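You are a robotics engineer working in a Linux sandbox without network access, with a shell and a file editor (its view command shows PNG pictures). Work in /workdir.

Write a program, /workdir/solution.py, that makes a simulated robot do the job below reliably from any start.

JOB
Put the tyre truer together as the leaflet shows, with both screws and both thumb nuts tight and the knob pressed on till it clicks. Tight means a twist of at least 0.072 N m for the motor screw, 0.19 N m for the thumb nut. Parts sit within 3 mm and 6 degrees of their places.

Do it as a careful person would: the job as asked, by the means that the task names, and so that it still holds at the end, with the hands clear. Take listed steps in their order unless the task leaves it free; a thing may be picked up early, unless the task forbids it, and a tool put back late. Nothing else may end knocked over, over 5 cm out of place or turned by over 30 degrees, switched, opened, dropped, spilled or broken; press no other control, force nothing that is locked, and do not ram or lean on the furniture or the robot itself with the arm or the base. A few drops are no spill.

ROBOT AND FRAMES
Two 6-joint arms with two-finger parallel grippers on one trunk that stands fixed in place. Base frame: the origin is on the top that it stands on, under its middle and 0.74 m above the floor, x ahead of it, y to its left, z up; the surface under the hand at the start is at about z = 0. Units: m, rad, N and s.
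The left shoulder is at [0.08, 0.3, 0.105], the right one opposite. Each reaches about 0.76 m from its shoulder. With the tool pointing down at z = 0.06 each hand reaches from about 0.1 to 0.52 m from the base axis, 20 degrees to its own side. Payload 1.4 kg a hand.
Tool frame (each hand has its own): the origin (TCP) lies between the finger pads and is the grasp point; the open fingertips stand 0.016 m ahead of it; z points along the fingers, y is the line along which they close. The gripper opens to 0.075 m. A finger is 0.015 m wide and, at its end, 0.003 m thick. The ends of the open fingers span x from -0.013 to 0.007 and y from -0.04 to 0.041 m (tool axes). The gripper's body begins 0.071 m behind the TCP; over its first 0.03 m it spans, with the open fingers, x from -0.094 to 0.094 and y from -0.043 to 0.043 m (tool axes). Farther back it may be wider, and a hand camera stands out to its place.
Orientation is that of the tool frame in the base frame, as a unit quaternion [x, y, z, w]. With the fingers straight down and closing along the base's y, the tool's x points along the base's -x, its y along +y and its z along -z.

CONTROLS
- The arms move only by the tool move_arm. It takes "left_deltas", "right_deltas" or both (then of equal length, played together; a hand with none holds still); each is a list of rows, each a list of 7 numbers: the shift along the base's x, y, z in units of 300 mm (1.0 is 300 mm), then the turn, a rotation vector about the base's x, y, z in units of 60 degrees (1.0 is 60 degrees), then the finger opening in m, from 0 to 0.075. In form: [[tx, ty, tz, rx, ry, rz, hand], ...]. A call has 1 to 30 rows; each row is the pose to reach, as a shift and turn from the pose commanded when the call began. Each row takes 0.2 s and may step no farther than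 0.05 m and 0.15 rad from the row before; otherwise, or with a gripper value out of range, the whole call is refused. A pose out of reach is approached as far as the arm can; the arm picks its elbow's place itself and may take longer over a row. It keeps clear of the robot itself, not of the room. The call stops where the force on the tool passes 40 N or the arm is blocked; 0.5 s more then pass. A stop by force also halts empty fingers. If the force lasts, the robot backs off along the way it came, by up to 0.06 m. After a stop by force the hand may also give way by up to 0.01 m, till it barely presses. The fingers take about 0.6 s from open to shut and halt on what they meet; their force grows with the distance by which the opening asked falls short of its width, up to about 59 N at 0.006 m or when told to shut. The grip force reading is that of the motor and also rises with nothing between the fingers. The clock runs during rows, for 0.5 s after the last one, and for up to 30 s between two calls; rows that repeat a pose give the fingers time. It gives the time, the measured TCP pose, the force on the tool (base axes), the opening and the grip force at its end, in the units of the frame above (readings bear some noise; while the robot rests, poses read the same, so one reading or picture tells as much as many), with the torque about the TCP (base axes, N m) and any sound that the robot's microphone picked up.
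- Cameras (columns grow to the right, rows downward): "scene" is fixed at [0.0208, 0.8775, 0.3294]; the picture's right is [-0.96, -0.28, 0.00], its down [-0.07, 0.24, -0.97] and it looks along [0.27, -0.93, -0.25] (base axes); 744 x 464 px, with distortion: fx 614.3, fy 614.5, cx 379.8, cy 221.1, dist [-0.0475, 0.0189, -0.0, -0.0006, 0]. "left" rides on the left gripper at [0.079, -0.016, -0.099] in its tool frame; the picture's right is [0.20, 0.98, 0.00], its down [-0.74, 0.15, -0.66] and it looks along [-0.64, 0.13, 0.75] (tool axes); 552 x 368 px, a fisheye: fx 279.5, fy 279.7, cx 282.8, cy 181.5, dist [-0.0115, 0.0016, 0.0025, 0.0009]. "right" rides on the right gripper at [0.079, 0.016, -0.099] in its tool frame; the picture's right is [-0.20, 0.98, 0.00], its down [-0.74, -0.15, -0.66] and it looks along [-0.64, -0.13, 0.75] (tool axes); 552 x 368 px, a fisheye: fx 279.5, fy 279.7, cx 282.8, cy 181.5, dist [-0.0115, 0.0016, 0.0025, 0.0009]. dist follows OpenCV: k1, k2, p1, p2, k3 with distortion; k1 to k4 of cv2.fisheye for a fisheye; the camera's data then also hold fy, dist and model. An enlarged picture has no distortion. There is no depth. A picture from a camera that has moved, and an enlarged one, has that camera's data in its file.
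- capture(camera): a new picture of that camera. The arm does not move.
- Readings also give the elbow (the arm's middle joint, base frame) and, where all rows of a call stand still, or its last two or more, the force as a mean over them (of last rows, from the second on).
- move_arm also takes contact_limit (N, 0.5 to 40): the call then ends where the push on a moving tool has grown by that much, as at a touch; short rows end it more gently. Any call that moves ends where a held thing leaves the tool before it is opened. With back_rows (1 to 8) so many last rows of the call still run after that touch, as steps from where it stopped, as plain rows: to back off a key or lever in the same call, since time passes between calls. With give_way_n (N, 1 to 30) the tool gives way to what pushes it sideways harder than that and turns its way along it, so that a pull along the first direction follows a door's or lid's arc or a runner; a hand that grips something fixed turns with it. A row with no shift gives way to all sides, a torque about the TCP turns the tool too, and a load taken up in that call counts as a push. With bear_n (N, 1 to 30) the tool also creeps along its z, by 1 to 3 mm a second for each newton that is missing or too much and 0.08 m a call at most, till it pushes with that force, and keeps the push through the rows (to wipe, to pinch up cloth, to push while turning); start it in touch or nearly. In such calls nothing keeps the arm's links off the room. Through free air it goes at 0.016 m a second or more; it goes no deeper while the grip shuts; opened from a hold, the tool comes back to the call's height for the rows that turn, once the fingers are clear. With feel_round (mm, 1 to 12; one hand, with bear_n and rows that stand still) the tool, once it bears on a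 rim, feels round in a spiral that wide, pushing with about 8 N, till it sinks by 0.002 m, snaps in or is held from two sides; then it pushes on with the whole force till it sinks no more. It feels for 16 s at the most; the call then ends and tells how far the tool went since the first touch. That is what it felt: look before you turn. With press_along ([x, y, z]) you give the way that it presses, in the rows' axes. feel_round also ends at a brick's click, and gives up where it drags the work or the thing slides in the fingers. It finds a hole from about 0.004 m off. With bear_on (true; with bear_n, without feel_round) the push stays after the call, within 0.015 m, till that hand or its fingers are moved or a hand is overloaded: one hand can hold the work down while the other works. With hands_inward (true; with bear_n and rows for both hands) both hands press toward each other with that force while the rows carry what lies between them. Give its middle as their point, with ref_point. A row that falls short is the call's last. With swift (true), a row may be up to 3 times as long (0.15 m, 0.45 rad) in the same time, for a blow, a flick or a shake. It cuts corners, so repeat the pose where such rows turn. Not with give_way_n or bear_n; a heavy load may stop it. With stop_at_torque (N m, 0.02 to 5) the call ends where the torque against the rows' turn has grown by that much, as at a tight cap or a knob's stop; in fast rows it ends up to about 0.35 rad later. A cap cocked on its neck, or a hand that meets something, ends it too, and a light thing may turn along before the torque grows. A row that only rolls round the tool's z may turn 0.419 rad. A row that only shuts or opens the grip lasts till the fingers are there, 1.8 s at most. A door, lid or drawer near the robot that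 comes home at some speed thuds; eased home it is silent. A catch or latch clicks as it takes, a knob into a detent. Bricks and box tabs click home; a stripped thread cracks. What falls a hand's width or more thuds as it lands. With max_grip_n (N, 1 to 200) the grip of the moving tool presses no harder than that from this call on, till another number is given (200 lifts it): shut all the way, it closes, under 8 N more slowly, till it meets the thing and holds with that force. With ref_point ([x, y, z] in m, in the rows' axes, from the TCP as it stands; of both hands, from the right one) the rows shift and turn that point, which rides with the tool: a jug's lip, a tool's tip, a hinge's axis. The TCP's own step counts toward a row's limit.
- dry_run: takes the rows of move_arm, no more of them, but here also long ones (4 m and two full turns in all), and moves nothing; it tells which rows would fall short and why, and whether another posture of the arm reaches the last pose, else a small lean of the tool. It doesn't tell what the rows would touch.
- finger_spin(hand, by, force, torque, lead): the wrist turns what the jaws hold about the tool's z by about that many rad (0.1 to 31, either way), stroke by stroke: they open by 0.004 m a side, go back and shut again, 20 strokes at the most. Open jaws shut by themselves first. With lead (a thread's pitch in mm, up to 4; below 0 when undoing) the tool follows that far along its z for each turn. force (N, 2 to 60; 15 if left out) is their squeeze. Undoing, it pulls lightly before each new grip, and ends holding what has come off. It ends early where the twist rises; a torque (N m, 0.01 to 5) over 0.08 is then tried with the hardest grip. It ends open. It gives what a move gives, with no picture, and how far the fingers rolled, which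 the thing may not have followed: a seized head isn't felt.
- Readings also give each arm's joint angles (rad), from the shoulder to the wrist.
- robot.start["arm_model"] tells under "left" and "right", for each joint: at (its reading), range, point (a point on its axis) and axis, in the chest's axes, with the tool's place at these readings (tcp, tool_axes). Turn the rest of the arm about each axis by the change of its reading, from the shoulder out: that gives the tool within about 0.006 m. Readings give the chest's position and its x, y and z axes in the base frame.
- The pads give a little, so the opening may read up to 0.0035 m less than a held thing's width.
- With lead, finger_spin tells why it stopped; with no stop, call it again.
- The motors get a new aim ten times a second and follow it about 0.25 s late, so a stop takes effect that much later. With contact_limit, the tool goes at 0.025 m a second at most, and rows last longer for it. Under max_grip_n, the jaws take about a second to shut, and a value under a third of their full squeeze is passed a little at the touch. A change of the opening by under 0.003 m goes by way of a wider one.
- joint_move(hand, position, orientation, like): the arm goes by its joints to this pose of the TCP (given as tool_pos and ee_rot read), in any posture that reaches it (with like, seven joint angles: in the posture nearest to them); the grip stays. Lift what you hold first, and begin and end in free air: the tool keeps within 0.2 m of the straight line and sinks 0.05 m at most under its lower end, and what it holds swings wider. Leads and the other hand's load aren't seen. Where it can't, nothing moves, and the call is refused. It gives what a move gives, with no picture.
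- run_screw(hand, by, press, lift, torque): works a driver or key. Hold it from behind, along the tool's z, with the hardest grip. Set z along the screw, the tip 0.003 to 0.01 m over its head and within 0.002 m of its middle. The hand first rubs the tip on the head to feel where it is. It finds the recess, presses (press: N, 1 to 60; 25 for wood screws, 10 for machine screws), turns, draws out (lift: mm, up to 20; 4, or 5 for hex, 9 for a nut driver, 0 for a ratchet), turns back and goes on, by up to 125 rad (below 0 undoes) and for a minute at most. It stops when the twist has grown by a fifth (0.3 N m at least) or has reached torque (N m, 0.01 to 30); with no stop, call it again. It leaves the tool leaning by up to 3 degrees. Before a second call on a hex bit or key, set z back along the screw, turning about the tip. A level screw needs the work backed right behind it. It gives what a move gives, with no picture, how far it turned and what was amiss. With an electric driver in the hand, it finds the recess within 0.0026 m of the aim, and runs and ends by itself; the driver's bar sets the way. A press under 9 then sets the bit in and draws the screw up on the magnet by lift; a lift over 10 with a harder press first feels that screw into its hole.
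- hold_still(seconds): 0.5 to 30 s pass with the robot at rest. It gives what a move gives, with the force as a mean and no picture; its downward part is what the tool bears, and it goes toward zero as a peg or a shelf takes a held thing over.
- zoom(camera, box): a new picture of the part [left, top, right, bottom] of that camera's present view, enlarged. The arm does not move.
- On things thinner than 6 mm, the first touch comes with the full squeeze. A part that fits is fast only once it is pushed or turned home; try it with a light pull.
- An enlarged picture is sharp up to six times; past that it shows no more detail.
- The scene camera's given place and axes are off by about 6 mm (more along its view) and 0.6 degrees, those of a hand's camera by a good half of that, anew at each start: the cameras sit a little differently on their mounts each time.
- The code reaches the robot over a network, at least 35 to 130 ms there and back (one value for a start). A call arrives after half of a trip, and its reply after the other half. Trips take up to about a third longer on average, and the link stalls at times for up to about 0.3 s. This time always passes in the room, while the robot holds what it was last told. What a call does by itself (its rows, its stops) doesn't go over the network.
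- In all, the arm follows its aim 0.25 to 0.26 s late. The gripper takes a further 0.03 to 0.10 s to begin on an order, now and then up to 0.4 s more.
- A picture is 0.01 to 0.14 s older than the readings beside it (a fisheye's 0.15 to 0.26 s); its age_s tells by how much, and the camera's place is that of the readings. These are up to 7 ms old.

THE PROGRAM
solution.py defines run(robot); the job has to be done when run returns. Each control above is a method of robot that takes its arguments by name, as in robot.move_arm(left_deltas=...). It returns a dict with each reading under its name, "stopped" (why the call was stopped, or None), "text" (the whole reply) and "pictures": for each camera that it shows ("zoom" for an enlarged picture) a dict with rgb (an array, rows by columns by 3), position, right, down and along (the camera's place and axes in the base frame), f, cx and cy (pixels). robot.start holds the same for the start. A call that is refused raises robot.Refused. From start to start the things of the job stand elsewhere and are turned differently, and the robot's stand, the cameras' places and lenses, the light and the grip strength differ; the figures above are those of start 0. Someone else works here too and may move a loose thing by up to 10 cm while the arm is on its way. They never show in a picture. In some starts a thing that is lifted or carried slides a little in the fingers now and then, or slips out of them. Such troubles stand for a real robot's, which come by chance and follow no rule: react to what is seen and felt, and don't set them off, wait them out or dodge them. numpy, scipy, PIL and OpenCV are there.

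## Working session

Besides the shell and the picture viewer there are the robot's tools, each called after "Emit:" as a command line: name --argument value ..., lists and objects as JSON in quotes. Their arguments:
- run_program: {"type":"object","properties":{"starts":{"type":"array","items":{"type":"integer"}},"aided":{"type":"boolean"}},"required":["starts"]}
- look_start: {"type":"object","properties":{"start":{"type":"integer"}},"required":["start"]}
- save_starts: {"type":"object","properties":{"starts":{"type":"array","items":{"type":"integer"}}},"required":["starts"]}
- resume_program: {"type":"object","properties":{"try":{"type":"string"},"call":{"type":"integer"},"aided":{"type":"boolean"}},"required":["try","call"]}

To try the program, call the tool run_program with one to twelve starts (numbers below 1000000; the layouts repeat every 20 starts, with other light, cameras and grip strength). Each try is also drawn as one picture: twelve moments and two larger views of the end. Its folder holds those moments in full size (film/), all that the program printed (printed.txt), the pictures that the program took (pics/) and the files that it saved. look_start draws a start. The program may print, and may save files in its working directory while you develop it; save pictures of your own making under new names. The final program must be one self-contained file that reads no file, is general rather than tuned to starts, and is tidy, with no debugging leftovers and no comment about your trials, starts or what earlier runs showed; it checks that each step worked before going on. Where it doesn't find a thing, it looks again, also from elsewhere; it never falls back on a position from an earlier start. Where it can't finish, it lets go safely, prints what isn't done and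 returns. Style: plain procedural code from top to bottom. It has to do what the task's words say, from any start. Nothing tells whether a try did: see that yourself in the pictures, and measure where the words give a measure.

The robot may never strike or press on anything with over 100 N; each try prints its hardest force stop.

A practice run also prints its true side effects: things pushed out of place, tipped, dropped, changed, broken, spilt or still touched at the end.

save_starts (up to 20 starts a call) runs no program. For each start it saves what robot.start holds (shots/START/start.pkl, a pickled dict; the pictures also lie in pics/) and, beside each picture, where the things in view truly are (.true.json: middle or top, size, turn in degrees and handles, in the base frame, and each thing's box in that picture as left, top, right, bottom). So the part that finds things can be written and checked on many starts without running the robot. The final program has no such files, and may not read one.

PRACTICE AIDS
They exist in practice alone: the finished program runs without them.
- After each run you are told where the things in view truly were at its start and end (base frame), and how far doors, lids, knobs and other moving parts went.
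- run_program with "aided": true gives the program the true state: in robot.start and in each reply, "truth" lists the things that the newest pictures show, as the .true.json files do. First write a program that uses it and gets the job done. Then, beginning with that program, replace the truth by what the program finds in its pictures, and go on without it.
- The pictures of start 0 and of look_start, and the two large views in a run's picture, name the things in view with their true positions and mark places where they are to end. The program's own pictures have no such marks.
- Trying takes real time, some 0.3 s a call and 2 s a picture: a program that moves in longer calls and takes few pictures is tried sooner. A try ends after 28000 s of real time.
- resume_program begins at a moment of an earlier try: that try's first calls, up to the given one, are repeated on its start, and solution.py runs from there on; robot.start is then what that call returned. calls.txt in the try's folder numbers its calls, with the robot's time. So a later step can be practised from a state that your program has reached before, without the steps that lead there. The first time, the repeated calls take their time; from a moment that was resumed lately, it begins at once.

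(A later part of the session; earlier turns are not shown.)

```bash
cd /workdir; cat > tmp/brief.sh <<'E'
# usage: brief.sh RUNPREFIX [extra grep -v pattern]
for d in /workdir/runs/$1*; do echo "== $(basename $d)"; grep -E "${2:-TROUBLE|Trouble|Error|GAP|CUT|HEARD crack|HEARD thud|END|PLAN|strokes}" $d/log.txt | grep -v "raise " | cut -c1-${3:-130}; done
E
sh tmp/brief.sh 032 "TROUBLE|Trouble|Error|GAP|CUT|HEARD [^s]|END|strokes"; sed -n '/PLAN nut/,$p' runs/032_start6/log.txt | grep -v -E " bed | start |File|\^\^" | cut -c1-140 | head -70
```

```text
== 032_start2
462 CUT stopped in row 8 (right hand): the held thing left the tool; the commanded pose is now the measured one {} aim [ 0.67  0.5
462 GAP 0.0 [ 210.26 -289.16  113.97]
462 TROUBLE the clamp slipped out of the fingers
659 strokes left 195.0 lean 0.1 yaw 67.55
928 CUT stopped in row 14 (left hand): the torque grew by the amount asked; the commanded pose is now the measured one {} aim [-0.
1069 TROUBLE the nut did not get tight
<run_path>.Trouble: the nut did not get tight
1069 END t 690.1 cpu 38.18
== 032_start5
319 TROUBLE the spindle lies otherwise than planned for
372 CUT stopped in row 5 (right hand): the arm was blocked; the commanded pose is now the measured one {} aim [-0.57  0.35 -0.34 -
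<run_path>.Trouble: the spindle lies otherwise than planned for
<run_path>.Trouble: the arm was stopped on its way
372 END t 204.6 cpu 15.83
== 032_start6
556 strokes left 195.0 lean 0.1 yaw 67.68
916 CUT None {'left hand out of reach, approached as far as the arm can': "row 1 (row 1: the arm can't take that pose from this po
920 CUT None {'left hand out of reach, approached as far as the arm can': 'row 8 (row 8: joint 6 at its end (1 is at the shoulder)
923 CUT None {'left hand out of reach, approached as far as the arm can': 'row 3 (row 3: joint 6 at its end (1 is at the shoulder)
925 CUT None {'left hand out of reach, approached as far as the arm can': 'row 3 (row 3: joint 6 at its end (1 is at the shoulder)
929 CUT None {'left hand out of reach, approached as far as the arm can': 'row 3 (row 3: joint 6 at its end (1 is at the shoulder)
988 TROUBLE the nut did not get tight
<run_path>.Trouble: the nut did not get tight
988 END t 602.5 cpu 28.19
== 032_start7
161 TROUBLE the knob is not where it was
669 strokes left 195.0 lean 0.0 yaw 67.54
947 CUT stopped in row 21 (left hand): the held thing left the tool; the commanded pose is now the measured one {} aim [-0.81  0.4
961 CUT stopped in row 15 (left hand): the held thing left the tool; the commanded pose is now the measured one {} aim [-0.81  0.4
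976 CUT stopped in row 19 (left hand): the held thing left the tool; the commanded pose is now the measured one {} aim [-0.81  0.4
990 CUT stopped in row 15 (left hand): the held thing left the tool; the commanded pose is now the measured one {} aim [-0.81  0.4
1004 CUT stopped in row 18 (left hand): the held thing left the tool; the commanded pose is now the measured one {} aim [-0.81  0.
1018 CUT stopped in row 13 (left hand): the held thing left the tool; the commanded pose is now the measured one {} aim [-0.81  0.
1044 CUT stopped in row 29 (left hand): the held thing left the tool; the commanded pose is now the measured one {} aim [-0.81  0.
1115 TROUBLE the nut did not get tight
<run_path>.Trouble: the nut did not get tight
1115 END t 753.9 cpu 38.62
== 032_start8
322 TROUBLE the spindle is not where it was
647 strokes left 195.0 lean 0.0 yaw 75.25
926 CUT stopped in row 20 (left hand): the held thing left the tool; the commanded pose is now the measured one {} aim [-0.77  0.5
1071 TROUBLE the nut did not get tight
<run_path>.Trouble: the nut did not get tight
1071 END t 729.9 cpu 35.84
== 032_start9
590 strokes right 195.0 lean 0.0 yaw 157.84
923 CUT stopped in row 14 (right hand): the held thing left the tool; the commanded pose is now the measured one {} aim [ 0.81  0.
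945 CUT stopped in row 14 (right hand): the held thing left the tool; the commanded pose is now the measured one {} aim [ 0.82  0.
966 CUT stopped in row 14 (right hand): the held thing left the tool; the commanded pose is now the measured one {} aim [ 0.82  0.
979 CUT stopped in row 12 (right hand): the held thing left the tool; the commanded pose is now the measured one {} aim [ 0.82  0.
992 CUT stopped in row 10 (right hand): the held thing left the tool; the commanded pose is now the measured one {} aim [ 0.81  0.
1006 CUT stopped in row 14 (right hand): the held thing left the tool; the commanded pose is now the measured one {} aim [ 0.81  0
1025 CUT stopped in row 14 (right hand): the held thing left the tool; the commanded pose is now the measured one {} aim [ 0.81  0
1030 TROUBLE the nut did not get tight
<run_path>.Trouble: the nut did not get tight
1030 END t 648.5 cpu 30.04
504 PLAN nut right 2 0.4 0.4 stage False t 283.1
509   travel right z 0.12 to [ 492.9  -214.65   43.37] t 292.4
512     look nut [ 0.05  0.12  0.   -0.    0.   -0.  ] 0.61 True
515     line up [-1.18  2.28 -4.73  1.38  5.19  7.58]
519     look nut [ 0.07 -0.06  0.   -0.    0.   -0.  ] 0.65 True
519     at grasp [-0.07  0.77  0.63 -2.63  5.72  0.23]
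521   gripped nut 23.8 53.4
523       in hand [  0.24   0.09  -0.4   -2.15 -13.54  -0.37] 0.69
527   travel right z 0.12 to [378.08  -3.32 111.34] t 304.6
530       in hand [ 0.53 -0.01 -0.49  8.79 12.31  1.36] 0.71
534     line up [ 1.3  -0.31  2.33  5.71 -6.2  -6.66]
539     line up [ 0.41 -0.89 -0.24  3.18 -1.9  -1.49]
541       in hand [ 0.51 -0.04 -0.46  9.44 10.74  1.48] 0.73
548       in hand [ 0.35 -0.09 -0.39 13.85  1.47  2.28] 0.73
548     try 0 [ 0.02  0.32 -1.32 -5.44  2.88 -9.14] F [4.6 3.2 2.6]
553       in hand [ 0.35 -0.07 -0.4  12.98  0.3   2.16] 0.7
553     pushed 0.0 7.99 F [3.9 2.6 2.4]
556 strokes left 195.0 lean 0.1 yaw 67.68
560   travel right z 0.12 to [ 250. -420.  170.] t 323.9
562   travel left z 0.12 to [377.14  -2.26 116.67] t 328.7
566     over seat [-0.02 -0.18  7.19  0.    0.    0.  ] 0.76
570     line up [ 1.97  1.32  1.09  0.02 -7.38  7.91]
575     over seat [-0.02  0.03  6.84 -0.   -0.   -0.  ] 0.79
588   stroke 0 height 6.84 twist [0.12 0.16 0.06] F [ 3.4 -3.2  2. ] gap 23.4 25.7 t 342.5
597     over seat [-0.05 -0.3   6.89  0.    0.    0.  ] 0.78
610   stroke 1 height 6.89 twist [-0.05  0.07  0.05] F [ 4.6 -4.1  3.1] gap 22.2 31.8 t 358.4
618     over seat [-0.13 -0.12  6.1   0.    0.    0.  ] 0.81
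631   stroke 2 height 6.1 twist [0.03 0.27 0.09] F [ 3.1 -2.7  3.5] gap 23.4 31.7 t 373.7
640     over seat [-0.09 -0.16  5.85  0.    0.    0.  ] 0.76
652   stroke 3 height 5.85 twist [-0.02  0.14  0.07] F [ 2.9 -2.9  2.7] gap 23.8 25.6 t 389.4
662     over seat [-0.05 -0.2   5.31  0.    0.    0.  ] 0.81
674   stroke 4 height 5.31 twist [-0.16 -0.18  0.11] F [-5.7  5.8 -0.1] gap 22.2 25.5 t 405.3
682     over seat [-0.08 -0.19  5.04  0.    0.    0.  ] 0.78
695   stroke 5 height 5.04 twist [0.07 0.26 0.05] F [ 2.  -2.8  2.3] gap 23.4 32.0 t 421.2
707     over seat [-0.07 -0.15  4.53  0.    0.    0.  ] 0.76
721   stroke 6 height 4.53 twist [0.08 0.26 0.06] F [ 2.8 -2.7  2.5] gap 23.8 32.0 t 436.5
732     over seat [-0.07 -0.26  4.15  0.    0.    0.  ] 0.8
748   stroke 7 height 4.15 twist [ 0.17  0.18 -0.01] F [-4.   6.5 -0.1] gap 22.6 26.0 t 452.2
758     over seat [-0.09 -0.19  3.61  0.   -0.    0.  ] 0.8
773   stroke 8 height 3.61 twist [-0.02  0.05  0.02] F [ 4.8 -4.6  3.4] gap 23.4 31.3 t 467.4
783     over seat [-0.09 -0.24  3.13  0.   -0.    0.  ] 0.84
801   stroke 9 height 3.13 twist [0.01 0.12 0.04] F [ 3.  -3.1  1.9] gap 23.8 26.9 t 482.9
810     over seat [-0.12 -0.2   2.64  0.   -0.    0.  ] 0.83
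829   stroke 10 height 2.64 twist [-0.17 -0.09  0.07] F [ 2.1 -1.6  2.4] gap 22.2 31.6 t 498.5
838     over seat [-0.11 -0.12  2.23  0.    0.    0.  ] 0.78
859   stroke 11 height 2.23 twist [-0.07  0.1   0.27] F [ 1.8 -3.4  4. ] gap 23.8 32.3 t 516.8
868     over seat [-0.07 -0.24  2.41  0.   -0.    0.  ] 0.76
889   stroke 12 height 2.41 twist [-0.08  0.09  0.28] F [-0.9  0.7 -0.1] gap 23.8 32.7 t 535.8
897     over seat [-0.1  -0.19  2.08  0.   -0.    0.  ] 0.78
914   stroke 13 height 2.08 twist [-0.13 -0.04  0.36] F [ 2.  -1.9  2.6] gap 23.8 33.4 t 553.2
916 CUT None {'left hand out of reach, approached as far as the arm can': "row 1 (row 1: the arm can't take that pose from this posture; sho
919     over seat [ 0.13  0.15  2.47 -0.    0.    0.  ] 0.69
920 CUT None {'left hand out of reach, approached as far as the arm can': 'row 8 (row 8: joint 6 at its end (1 is at the shoulder); short by
923 CUT None {'left hand out of reach, approached as far as the arm can': 'row 3 (row 3: joint 6 at its end (1 is at the shoulder); short by
925 CUT None {'left hand out of reach, approached as far as the arm can': 'row 3 (row 3: joint 6 at its end (1 is at the shoulder); short by
929 CUT None {'left hand out of reach, approached as far as the arm can': 'row 3 (row 3: joint 6 at its end (1 is at the shoulder); short by
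929   stroke 14 height 2.47 twist [-0.05  0.04  0.09] F [ 0.2 -1.1 -0.7] gap 23.8 26.0 t 562.1
938     over seat [-0.07 -0.04  2.25  0.    0.   -0.  ] 0.75
950   stroke 15 height 2.25 twist [0.16 0.11 0.27] F [ 2.6 -2.   2. ] gap 22.2 31.1 t 579.0
956     over seat [-0.08 -0.24  2.19  0.    0.    0.  ] 0.81
967   stroke 16 height 2.19 twist [-0.03  0.15  0.24] F [0.  0.7 1.2] gap 22.2 30.3 t 588.6
973     over seat [-0.1  -0.12  2.2   0.   -0.    0.  ] 0.79
982   stroke 17 height 2.2 twist [0.   0.02 0.23] F [-2.4  3.  -0.1] gap 22.2 31.9 t 598.4
988     over seat [-0.11 -0.25  2.38  0.    0.    0.  ] 0.83
988 TROUBLE the nut did not get tight
988 Traceback (most recent call last):
    try: main(Counting(robot))
    do_steps()
    fit(kind, at)
    tighten(part, at)
```

```bash
cd /workdir; grep CUT runs/032_start6/log.txt | head -2 | cut -c1-600; for s in 2 7 8 9; do echo == $s; sed -n '/PLAN nut/,$p' runs/032_start$s/log.txt | grep -E "try|pushed|stroke [0-9]|CUT|bed.*\[ *-?([1-9]|0\.[6-9])" | grep -v "stroke [1-7] " | sed 's/; the commanded.*//' | cut -c1-120; done; grep -E " start " runs/032_start6/log.txt | tail -9 | cut -c1-180
```

```text
916 CUT None {'left hand out of reach, approached as far as the arm can': "row 1 (row 1: the arm can't take that pose from this posture; short by 0.0 m and 0.052 rad)"} aim [-0.72  0.6  -0.43 -0.18  0.11  1.91] read [-0.82  0.65 -0.51 -0.2  -0.09 -1.33]
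920 CUT None {'left hand out of reach, approached as far as the arm can': 'row 8 (row 8: joint 6 at its end (1 is at the shoulder); short by 0.001 m and 0.07 rad)'} aim [-0.72  0.6  -0.45 -0.17  0.12  1.92] read [-0.83  0.59 -0.44 -0.14 -0.08 -2.05]
== 2
650     try 0 [ -0.12   0.23  -2.13  -0.73 -13.83  -6.86] F [ 4.7 -3.9  2.4]
655     pushed 0.0 7.22 F [ 3.1 -3.6  2.5]
688   stroke 0 height 7.54 twist [0.06 0.18 0.08] F [ 2.6 -2.7  2.8] gap 23.2 30.1 t 431.6
867   stroke 8 height 3.81 twist [0.11 0.29 0.02] F [ 8.4 -7.9  4.2] gap 23.6 30.5 t 553.7
886   stroke 9 height 3.58 twist [-0.17 -0.03  0.09] F [ 2.5 -2.2  2.8] gap 23.8 30.4 t 569.1
909   stroke 10 height 3.3 twist [0.11 0.27 0.02] F [ 8.6 -8.1  5.8] gap 22.5 30.5 t 585.0
928 CUT stopped in row 14 (left hand): the torque grew by the amount asked
928   stroke 11 height 2.98 twist [ 0.04  0.02 -0.05] F [ 0.2 -0.1  0.1] gap 22.5 30.8 t 599.1
954   stroke 12 height 2.3 twist [-0.13 -0.02  0.27] F [ 1.9 -2.5  1.7] gap 23.9 33.8 t 614.1
979   stroke 13 height 2.3 twist [-0.09  0.01  0.31] F [-1.4  0.6  0.3] gap 23.9 31.6 t 631.6
998   stroke 14 height 2.63 twist [-0.15  0.    0.24] F [-1.8  3.1 -0.1] gap 22.3 30.1 t 645.0
1015   stroke 15 height 2.14 twist [0.15 0.09 0.27] F [ 1.1 -0.8  0.8] gap 22.5 29.8 t 655.5
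1031   stroke 16 height 2.38 twist [0.3  0.16 0.22] F [ 2.1 -2.5  0.9] gap 22.5 29.0 t 665.3
1048   stroke 17 height 2.63 twist [ 0.02 -0.07  0.18] F [-2.1  2.2  0.3] gap 22.3 29.0 t 675.8
1063   stroke 18 height 2.72 twist [0.09 0.14 0.09] F [ 1.2 -0.4  1.4] gap 22.5 29.4 t 686.1
    try: main(Counting(robot))
== 7
654     try 0 [ 1.15  0.29  1.08 -1.13 -3.79 -1.84] F [0.5 1.5 0.6]
661     try 1 [  0.22   0.47  -1.74  -2.15 -13.85  -3.05] F [4.6 4.1 2.6]
665     pushed 0.0 7.58 F [4.7 3.9 2.2]
701   stroke 0 height 7.79 twist [-0.13  0.08  0.04] F [ 2.5 -2.   3.3] gap 22.4 29.5 t 458.1
888   stroke 8 height 4.37 twist [0.16 0.23 0.07] F [ 3.5 -2.9  0.9] gap 24.0 29.1 t 581.1
909   stroke 9 height 3.81 twist [-0.13 -0.01  0.01] F [ 2.2 -1.9  1.4] gap 22.6 25.9 t 596.1
930   stroke 10 height 3.55 twist [-0.13 -0.09  0.05] F [ 1.9 -1.4  1.3] gap 23.5 27.5 t 611.2
947 CUT stopped in row 21 (left hand): the held thing left the tool
947   stroke 11 height 3.15 twist [ 0.02 -0.05 -0.03] F [ 4.6 -4.8  2.6] gap 0.0 45.3 t 626.9
961 CUT stopped in row 15 (left hand): the held thing left the tool
961   stroke 12 height 2.9 twist [-0.02  0.03 -0.06] F [-3.8  2.2 -0.9] gap 0.0 44.8 t 637.9
976 CUT stopped in row 19 (left hand): the held thing left the tool
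976   stroke 13 height 2.66 twist [-0.05  0.03 -0.09] F [ 5.7 -3.4  2.5] gap 0.0 5.2 t 648.4
990 CUT stopped in row 15 (left hand): the held thing left the tool
990   stroke 14 height 2.83 twist [-0.05  0.02 -0.06] F [-5.2  4.5 -2.8] gap 0.0 38.2 t 659.5
1004 CUT stopped in row 18 (left hand): the held thing left the tool
1004   stroke 15 height 2.72 twist [ 0.04 -0.11  0.01] F [ 1.4 -3.2  0.2] gap 0.0 0.1 t 670.3
1018 CUT stopped in row 13 (left hand): the held thing left the tool
1018   stroke 16 height 2.46 twist [-0.07 -0.03 -0.05] F [-0.8  0.9  0.3] gap 0.0 0.3 t 680.4
1044 CUT stopped in row 29 (left hand): the held thing left the tool
1044   stroke 17 height 2.89 twist [0.04 0.   0.03] F [ 0.3 -1.4  0. ] gap 0.0 0.0 t 697.8
1075   stroke 18 height 2.64 twist [-0.2   0.04  0.31] F [ 2.3 -1.3  3.9] gap 24.0 30.1 t 722.7
1094   stroke 19 height 2.74 twist [ 0.1   0.18 -0.03] F [ 5.6 -5.   2.6] gap 22.4 28.7 t 739.4
1110   stroke 20 height 2.54 twist [0.07 0.01 0.16] F [-1.4  2.7  0.1] gap 21.9 27.7 t 749.8
    try: main(Counting(robot))
== 8
636     try 0 [-0.17  0.09 -2.33 -1.11 22.08 -5.41] F [ 2.2 -2.5  2.9]
642     pushed 0.0 7.1 F [ 2.8 -2.4  2.1]
677   stroke 0 height 7.51 twist [-0.04 -0.08  0.03] F [ 1.9 -0.8  2.7] gap 22.6 27.3 t 460.0
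866   stroke 8 height 4.2 twist [-0.13  0.    0.06] F [ 2.3 -0.8  1.6] gap 24.0 27.7 t 583.1
886   stroke 9 height 3.5 twist [0.06 0.09 0.07] F [ 1.9 -2.   2.7] gap 22.6 26.6 t 598.7
906   stroke 10 height 3.0 twist [0.14 0.35 0.04] F [ 7.2 -6.8  5.8] gap 22.6 27.2 t 614.5
926 CUT stopped in row 20 (left hand): the held thing left the tool
926   stroke 11 height 2.84 twist [ 0.04 -0.06 -0.03] F [ 4.5 -3.4  2.1] gap 0.0 39.4 t 629.9
960   stroke 12 height 2.64 twist [-0.11 -0.19  0.41] F [ 1.9 -2.1  4.3] gap 23.7 34.1 t 654.8
984   stroke 13 height 2.41 twist [ 0.01 -0.02  0.06] F [-2.8  2.7 -0.1] gap 23.0 26.6 t 672.3
1002   stroke 14 height 2.42 twist [ 0.07 -0.01  0.14] F [-0.4  1.4 -0.5] gap 22.1 27.2 t 683.3
1019   stroke 15 height 2.99 twist [0.08 0.01 0.11] F [1.4 0.1 0.1] gap 22.1 25.5 t 694.3
1037   stroke 16 height 2.68 twist [ 0.   -0.01  0.1 ] F [-2.9  3.1 -0.7] gap 23.4 25.3 t 705.1
1051   stroke 17 height 2.35 twist [0.   0.04 0.11] F [0.6 1.6 1.4] gap 22.2 27.3 t 715.7
1065   stroke 18 height 2.64 twist [0.14 0.03 0.16] F [-2.9  1.8  0.2] gap 23.7 31.8 t 725.8
    try: main(Counting(robot))
== 9
581     try 0 [ 0.1  -0.26 -1.51  1.65  7.45 -4.56] F [3.6 4.6 3.7]
586     pushed 0.0 7.69 F [3.2 4.7 4.9]
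617   stroke 0 height 7.69 twist [0.03 0.01 0.06] F [1.4 1.  2. ] gap 22.5 29.3 t 365.6
803   stroke 8 height 3.96 twist [0.08 0.   0.08] F [-2.4 -0.9  0.1] gap 23.9 29.0 t 488.1
828   stroke 9 height 3.57 twist [ 0.05 -0.13  0.05] F [1.8 1.8 2.5] gap 22.5 26.6 t 503.2
852   stroke 10 height 3.42 twist [ 0.09 -0.1   0.05] F [2.1 1.2 1.7] gap 23.3 28.5 t 518.5
878   stroke 11 height 2.92 twist [ 0.04 -0.13  0.3 ] F [ 2.4 -0.7  2.6] gap 22.7 31.1 t 537.0
895   stroke 12 height 2.57 twist [0.01 0.09 0.21] F [-1.1 -2.2 -0.3] gap 23.5 29.5 t 550.6
909   stroke 13 height 2.47 twist [-0.05 -0.05  0.14] F [-0.5  1.2  0.6] gap 22.3 27.7 t 561.2
923 CUT stopped in row 14 (right hand): the held thing left the tool
923   stroke 14 height 2.66 twist [ 0.16  0.   -0.03] F [-2.1 -0.8 -0.3] gap 0.0 44.6 t 571.9
945 CUT stopped in row 14 (right hand): the held thing left the tool
945   stroke 15 height 2.58 twist [0.06 0.   0.03] F [-7.1 -6.9 -3.6] gap 0.0 1.3 t 590.8
966 CUT stopped in row 14 (right hand): the held thing left the tool
966   stroke 16 height 2.56 twist [0.07 0.04 0.  ] F [-2.9 -3.  -0.5] gap 0.0 1.8 t 607.5
979 CUT stopped in row 12 (right hand): the held thing left the tool
979   stroke 17 height 2.35 twist [ 0.04  0.03 -0.07] F [3.1 3.6 0.5] gap 0.0 45.8 t 617.0
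992 CUT stopped in row 10 (right hand): the held thing left the tool
992   stroke 18 height 1.92 twist [ 0.03 -0.01 -0.07] F [2.2 3.7 0.9] gap 0.0 27.1 t 625.2
1006 CUT stopped in row 14 (right hand): the held thing left the tool
1006   stroke 19 height 2.03 twist [ 0.06  0.   -0.03] F [-4.5 -4.1 -2.6] gap 0.2 0.0 t 633.9
1025 CUT stopped in row 14 (right hand): the held thing left the tool
1025   stroke 20 height 2.11 twist [ 0.05 -0.02 -0.05] F [-1.2 -0.8 -1.4] gap 0.0 0.0 t 644.5
    try: main(Counting(robot))
868     start [-0.11  0.15  0.78 -0.87  1.53 -5.75] lead [-0.65  0.9   1.8 ] F [ 1.8 -0.4 -0.6] lag [-1.19  8.   -5.2   0.47  0.55 -0.32]
897     start [-0.54  0.07  0.03 -0.6   1.91 -1.74] lead [-0.82  0.93  1.81] F [ 2.9 -1.5  0.9] lag [ -1.12  11.49 -10.97   2.88   0.71  -2.1 ]
919     start [   -2.8     -4.98    -0.47    16.14   -13.51 -2936.95] lead [-0.82 -1.38  1.57] F [-0.2 -0.4 -0.3] lag [0. 0. 0. 0. 0. 0.]
922     start [    0.79     0.8     -4.64     5.69   -13.23 -2215.04] lead [-0.43 -0.98 -0.74] F [ 2.5 -3.   1.4] lag [0. 0. 0. 0. 0. 0.]
924     start [    2.14     0.27    -4.73     0.29    -6.7  -2211.68] lead [ 0.64 -0.85 -1.57] F [-1.7  1.8 -2. ] lag [0. 0. 0. 0. 0. 0.]
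938     start [-1.43  3.41  2.13 -3.33  0.09 10.06] lead [-0.07  0.86 -0.51] F [ 2.7 -3.3  0.7] lag [ -1.81  20.4  -30.83  16.17  -6.26 -10.67]
941     start [ 1.89  1.88  0.45 -2.87  0.08  6.77] lead [ 0.87  1.8  -0.28] F [ 1.6 -2.1  0.6] lag [ -4.28  13.29 -22.05  15.56  -4.93  -7.87]
956     start [-1.63  1.18  0.78  0.23 -0.76  8.81] lead [0.05 2.39 0.11] F [-2.7  2.9 -1.4] lag [ -3.08  24.03 -36.42  20.26  -5.73 -13.51]
973     start [-0.36  0.13  0.35  1.44 -1.33  1.79] lead [-0.13  2.45  0.28] F [ 2.9 -4.   1.1] lag [ -0.45  18.11 -26.38  14.78  -8.4   -9.91]
```

```bash
cd /workdir; sed -n '/PLAN spindle/,$p' runs/032_start5/log.txt | grep -v -E "File|\^\^" | cut -c1-260 | head -40; echo; sed -n '/PLAN clamp/,/PLAN nut/p' runs/032_start2/log.txt | grep -v "travel.*170" | cut -c1-150 | head -30; tail -3 runs/032_start5/calls.txt | cut -c1-200; grep -B3 -A12 TROUBLE runs/032_start7/log.txt | head -8;  grep -E "found|look knob" runs/032_start7/log.txt | grep knob; grep -E "found spindle|look spindle" runs/032_start8/log.txt
```

```text
311 PLAN spindle left 0 0.0 0.1 stage False t 151.3
315   travel left z 0.11 to [157.32  42.63  58.23] t 155.3
319     look spindle [   7.08   -2.04    0.36  -70.07 -231.77    0.19] 0.69 True
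319 TROUBLE the spindle lies otherwise than planned for
322   travel left z 0.08 to [250. 420. 170.] t 161.4
325   travel left z 0.17 to [330. 240. 170.] t 164.0
328   travel left z 0.17 to [440. 260. 170.] t 166.1
332   travel left z 0.17 to [370. 350. 170.] t 168.9
334   travel left z 0.17 to [360. 460. 170.] t 170.6
337   travel left z 0.17 to [250. 400. 170.] t 172.6
344   travel left z 0.17 to [280. 260. 170.] t 181.3
347   travel left z 0.17 to [240. 240. 170.] t 183.1
350   travel left z 0.17 to [240. 120. 170.] t 185.2
353   travel left z 0.17 to [220.  20. 170.] t 187.3
356   travel left z 0.17 to [340.  20. 170.] t 190.1
358   travel left z 0.17 to [420.  80. 170.] t 192.6
362   travel left z 0.17 to [250. 420. 170.] t 195.8
363   travel right z 0.17 to [ 330. -240.  170.] t 198.2
366   travel right z 0.17 to [ 440. -260.  170.] t 200.1
369   travel right z 0.17 to [ 370. -350.  170.] t 202.9
372 CUT stopped in row 5 (right hand): the arm was blocked; the commanded pose is now the measured one {} aim [-0.57  0.35 -0.34 -0.07  0.01 -0.76] read [-0.53  0.34 -0.33 -0.06  0.   -0.8 ]
372   travel right z 0.17 to [ 360. -460.  170.] t 204.6
372 Traceback (most recent call last):
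    fit(kind, at)
    hand = carry(part, at) or carry(part, at) or carry(part, at)
    take(hand, part, GRASPS[kind][i]['width'], G, opening)
    look_again(hand, part, True)
    raise Trouble(f'the {kind} lies otherwise than planned for')
<run_path>.Trouble: the spindle lies otherwise than planned for

During handling of the above exception, another exception occurred:

Traceback (most recent call last):
<run_path>.Trouble: the arm was stopped on its way

439 PLAN clamp right 38 0.4 0.6 stage False t 240.6
443   travel right z 0.12 to [ 210.17 -287.84   49.43] t 246.4
446     look clamp [  0.12  -1.13  -0.36 -46.21  17.22   0.9 ] 0.93 True
449     line up [-0.11 -0.71 -1.36 -6.84  0.56  4.84]
454     look clamp [-0.11  0.01  0.17  2.21  0.65  1.01] 0.8 True
454     at grasp [ 0.2   0.68  0.05  4.14  2.01 -2.82]
456   gripped clamp 23.9 51.8
460       in hand [ -0.24   0.1    0.28 -10.08  -2.69  -4.63] 0.8
462 CUT stopped in row 8 (right hand): the held thing left the tool; the commanded pose is now the measured one {} aim [ 0.67  0.51 -0.37 -0.27  0.2  
462   travel right z 0.13 to [366.52 -50.97 119.21] t 257.1
462 GAP 0.0 [ 210.26 -289.16  113.97]
462 TROUBLE the clamp slipped out of the fingers
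536 found bed 0.74 [373.17 -35.62   6.  ]
536 found block 0.83 (array([ 184.2 , -147.21,    4.67]), -152, 5)
538 found clamp 0.9 (array([ 218.62, -292.25,    6.  ]), 153, 2)
538 found nut 0.92 (array([251.14,  66.48,   6.  ]), 0, 0)
539 found nut 0.89 (array([ 420.21, -434.54,    6.  ]), 0, 0)
539 found screw 0.86 (array([506.67,  70.43,   6.  ]), 0, 0)
540 found screw 0.79 (array([268.15, -73.32,   6.  ]), 0, 0)
540 PLAN clamp right 38 0.4 0.6 stage False t 329.9
545   travel right z 0.08 to [ 204.2  -285.97   49.33] t 338.0
548     look clamp [  0.27  -1.09  -0.41 -42.01  14.76   1.18] 0.94 True
551     line up [-0.31 -0.52 -0.96 -7.21  3.46  4.94]
555     look clamp [-0.11 -0.16  0.05 -6.61  4.03  0.09] 0.8 True
555     at grasp [-0.28 -0.    0.07 -8.41  5.14  3.97]
558   gripped clamp 23.9 51.7
561       in hand [-0.07 -0.01  0.09 -5.75 -1.86 -2.29] 0.79
567   travel right z 0.13 to [366.44 -51.08 118.74] t 352.1
570       in hand [ 0.16  0.07 -0.24 -3.85  2.46  3.64] 0.79
570       bed [ 0.14 -0.07  2.15] 0.7
165 202.9 s move_arm
166 203.0 s zoom
167 204.6 s move_arm
152 PLAN knob left 0 0.2 0.5 stage False t 83.7
157   travel left z 0.11 to [429.2  150.42  43.5 ] t 87.9
161     look knob [ 0.09 -3.85  0.   -0.    0.   -0.  ] 0.0 True
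161 TROUBLE the knob is not where it was
166   travel left z 0.11 to [250. 420. 170.] t 93.3
169   travel left z 0.17 to [330. 240. 170.] t 95.9
173   travel left z 0.17 to [440. 260. 170.] t 98.2
177   travel left z 0.17 to [370. 350. 170.] t 101.2
145 found knob 0.93 (array([429.2 , 150.42,   6.  ]), 0, 0)
161     look knob [ 0.09 -3.85  0.   -0.    0.   -0.  ] 0.0 True
275 found knob 0.93 (array([460.63, 238.02,   6.  ]), 0, 0)
287     look knob [-0.1   0.17  0.    0.    0.    0.  ] 0.86 True
295     look knob [ 0.11 -0.09  0.    0.    0.    0.  ] 0.82 True
300     look knob [-0.   -0.07  0.    0.    0.    0.  ] 0.83 True
136 found spindle 0.67 (array([ 474.04, -192.49,    5.65]), -152, 1)
322     look spindle [  3.33  -1.42   1.29  41.96 -25.69 -16.37] 0.02 True
409 found spindle 0.74 (array([ 453.98, -240.35,    6.55]), 16, 0)
423     look spindle [ 0.31 -0.08 -0.81  3.23 -3.78  2.02] 0.64 True
432     look spindle [ 0.12  0.03 -0.15 -0.47  1.99 -1.58] 0.68 True
```

```bash
cd /workdir; ls runs/032_start5/film; python - <<'E'
from PIL import Image
im=Image.open('/workdir/runs/032_start5/film.png');print(im.size)
E
```

```text
00_0s.png
01_20s.png
02_32s.png
03_55s.png
04_66s.png
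05_86s.png
06_98s.png
07_119s.png
08_136s.png
09_161s.png
10_181s.png
11_205s.png
(1280, 1000)
```

View /workdir/runs/032_start5/film.png

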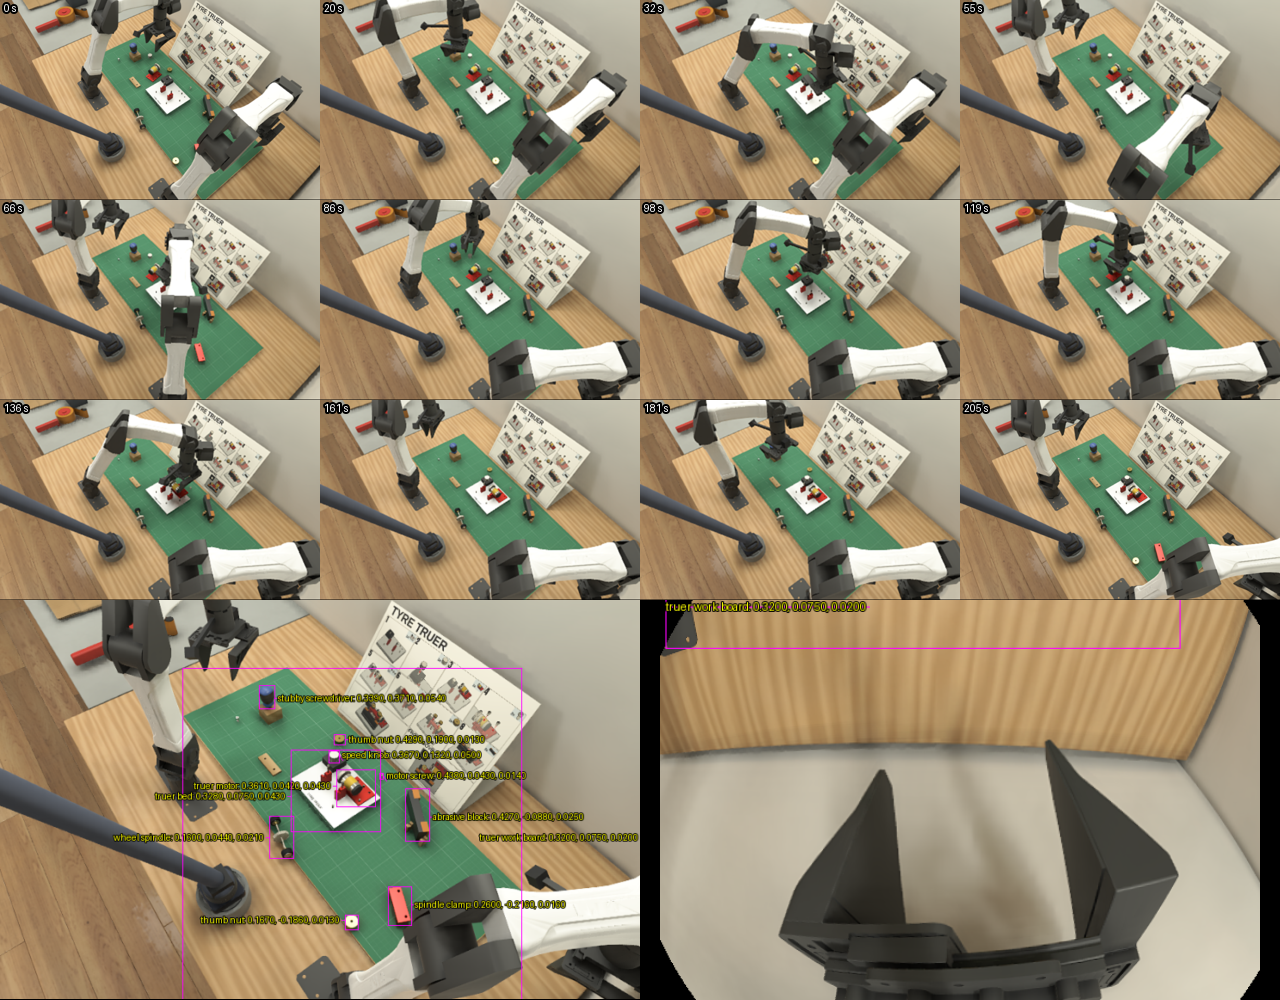

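```bash
cd /workdir && wc -l mod/* && cat build.py && ls exp tmp runs | head -150
```

```text
  129 mod/a_geom.py
  348 mod/b_see.py
  227 mod/c_arm.py
   61 mod/d_parts.py
  249 mod/e_find.py
  163 mod/f_plan.py
  125 mod/g_move.py
  397 mod/h_work.py
 1699 total
import sys,glob
src=''.join(open(p).read() for p in sorted(glob.glob('/workdir/mod/*.py')))
open('/workdir/lib.py','w').write(src+'\ndef say(*a): pass\ndef keep(*a): pass\n')
if len(sys.argv)>1:
    for e in sys.argv[1:]: src+='\n\n'+open(e).read()
    open('/workdir/solution.py','w').write(src)
exp:
common.py
dev.py
e1.py
e2.py
e3.py
e4.py
e5.py
e6.py
e7.py
e8.py
m1.py
m2.py

runs:
002_start1
003_start6
004_start6
005_start11
005_start6
006_start11
007_start0
008_start11
009_start11
010_start11
011_start0
012_start0
013_start0
014_start0
015_start0
016_start0
017_start0
018_start0
019_start0
020_start0
021_start0
022_start0
023_start0
024_start0
025_start0
026_start0
027_start0
028_start0
029_start0
029_start1
029_start10
029_start11
029_start2
029_start3
029_start4
029_start5
029_start6
029_start7
029_start8
029_start9
030_start12
030_start13
030_start14
030_start15
030_start16
030_start17
030_start18
030_start19
031_start0
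031_start1
031_start3
031_start4
032_start2
032_start5
032_start6
032_start7
032_start8
032_start9

tmp:
a.png
b.png
brief.sh
cover.py
det.py
dims.py
f_move_old.py
fing.py
fit1.py
fit2.py
fit3.py
kin0.py
last.sh
m0.png
o1
o2
pl.py
plot.py
show.py
strokes.py
survey.py
sv.py
t.py
```

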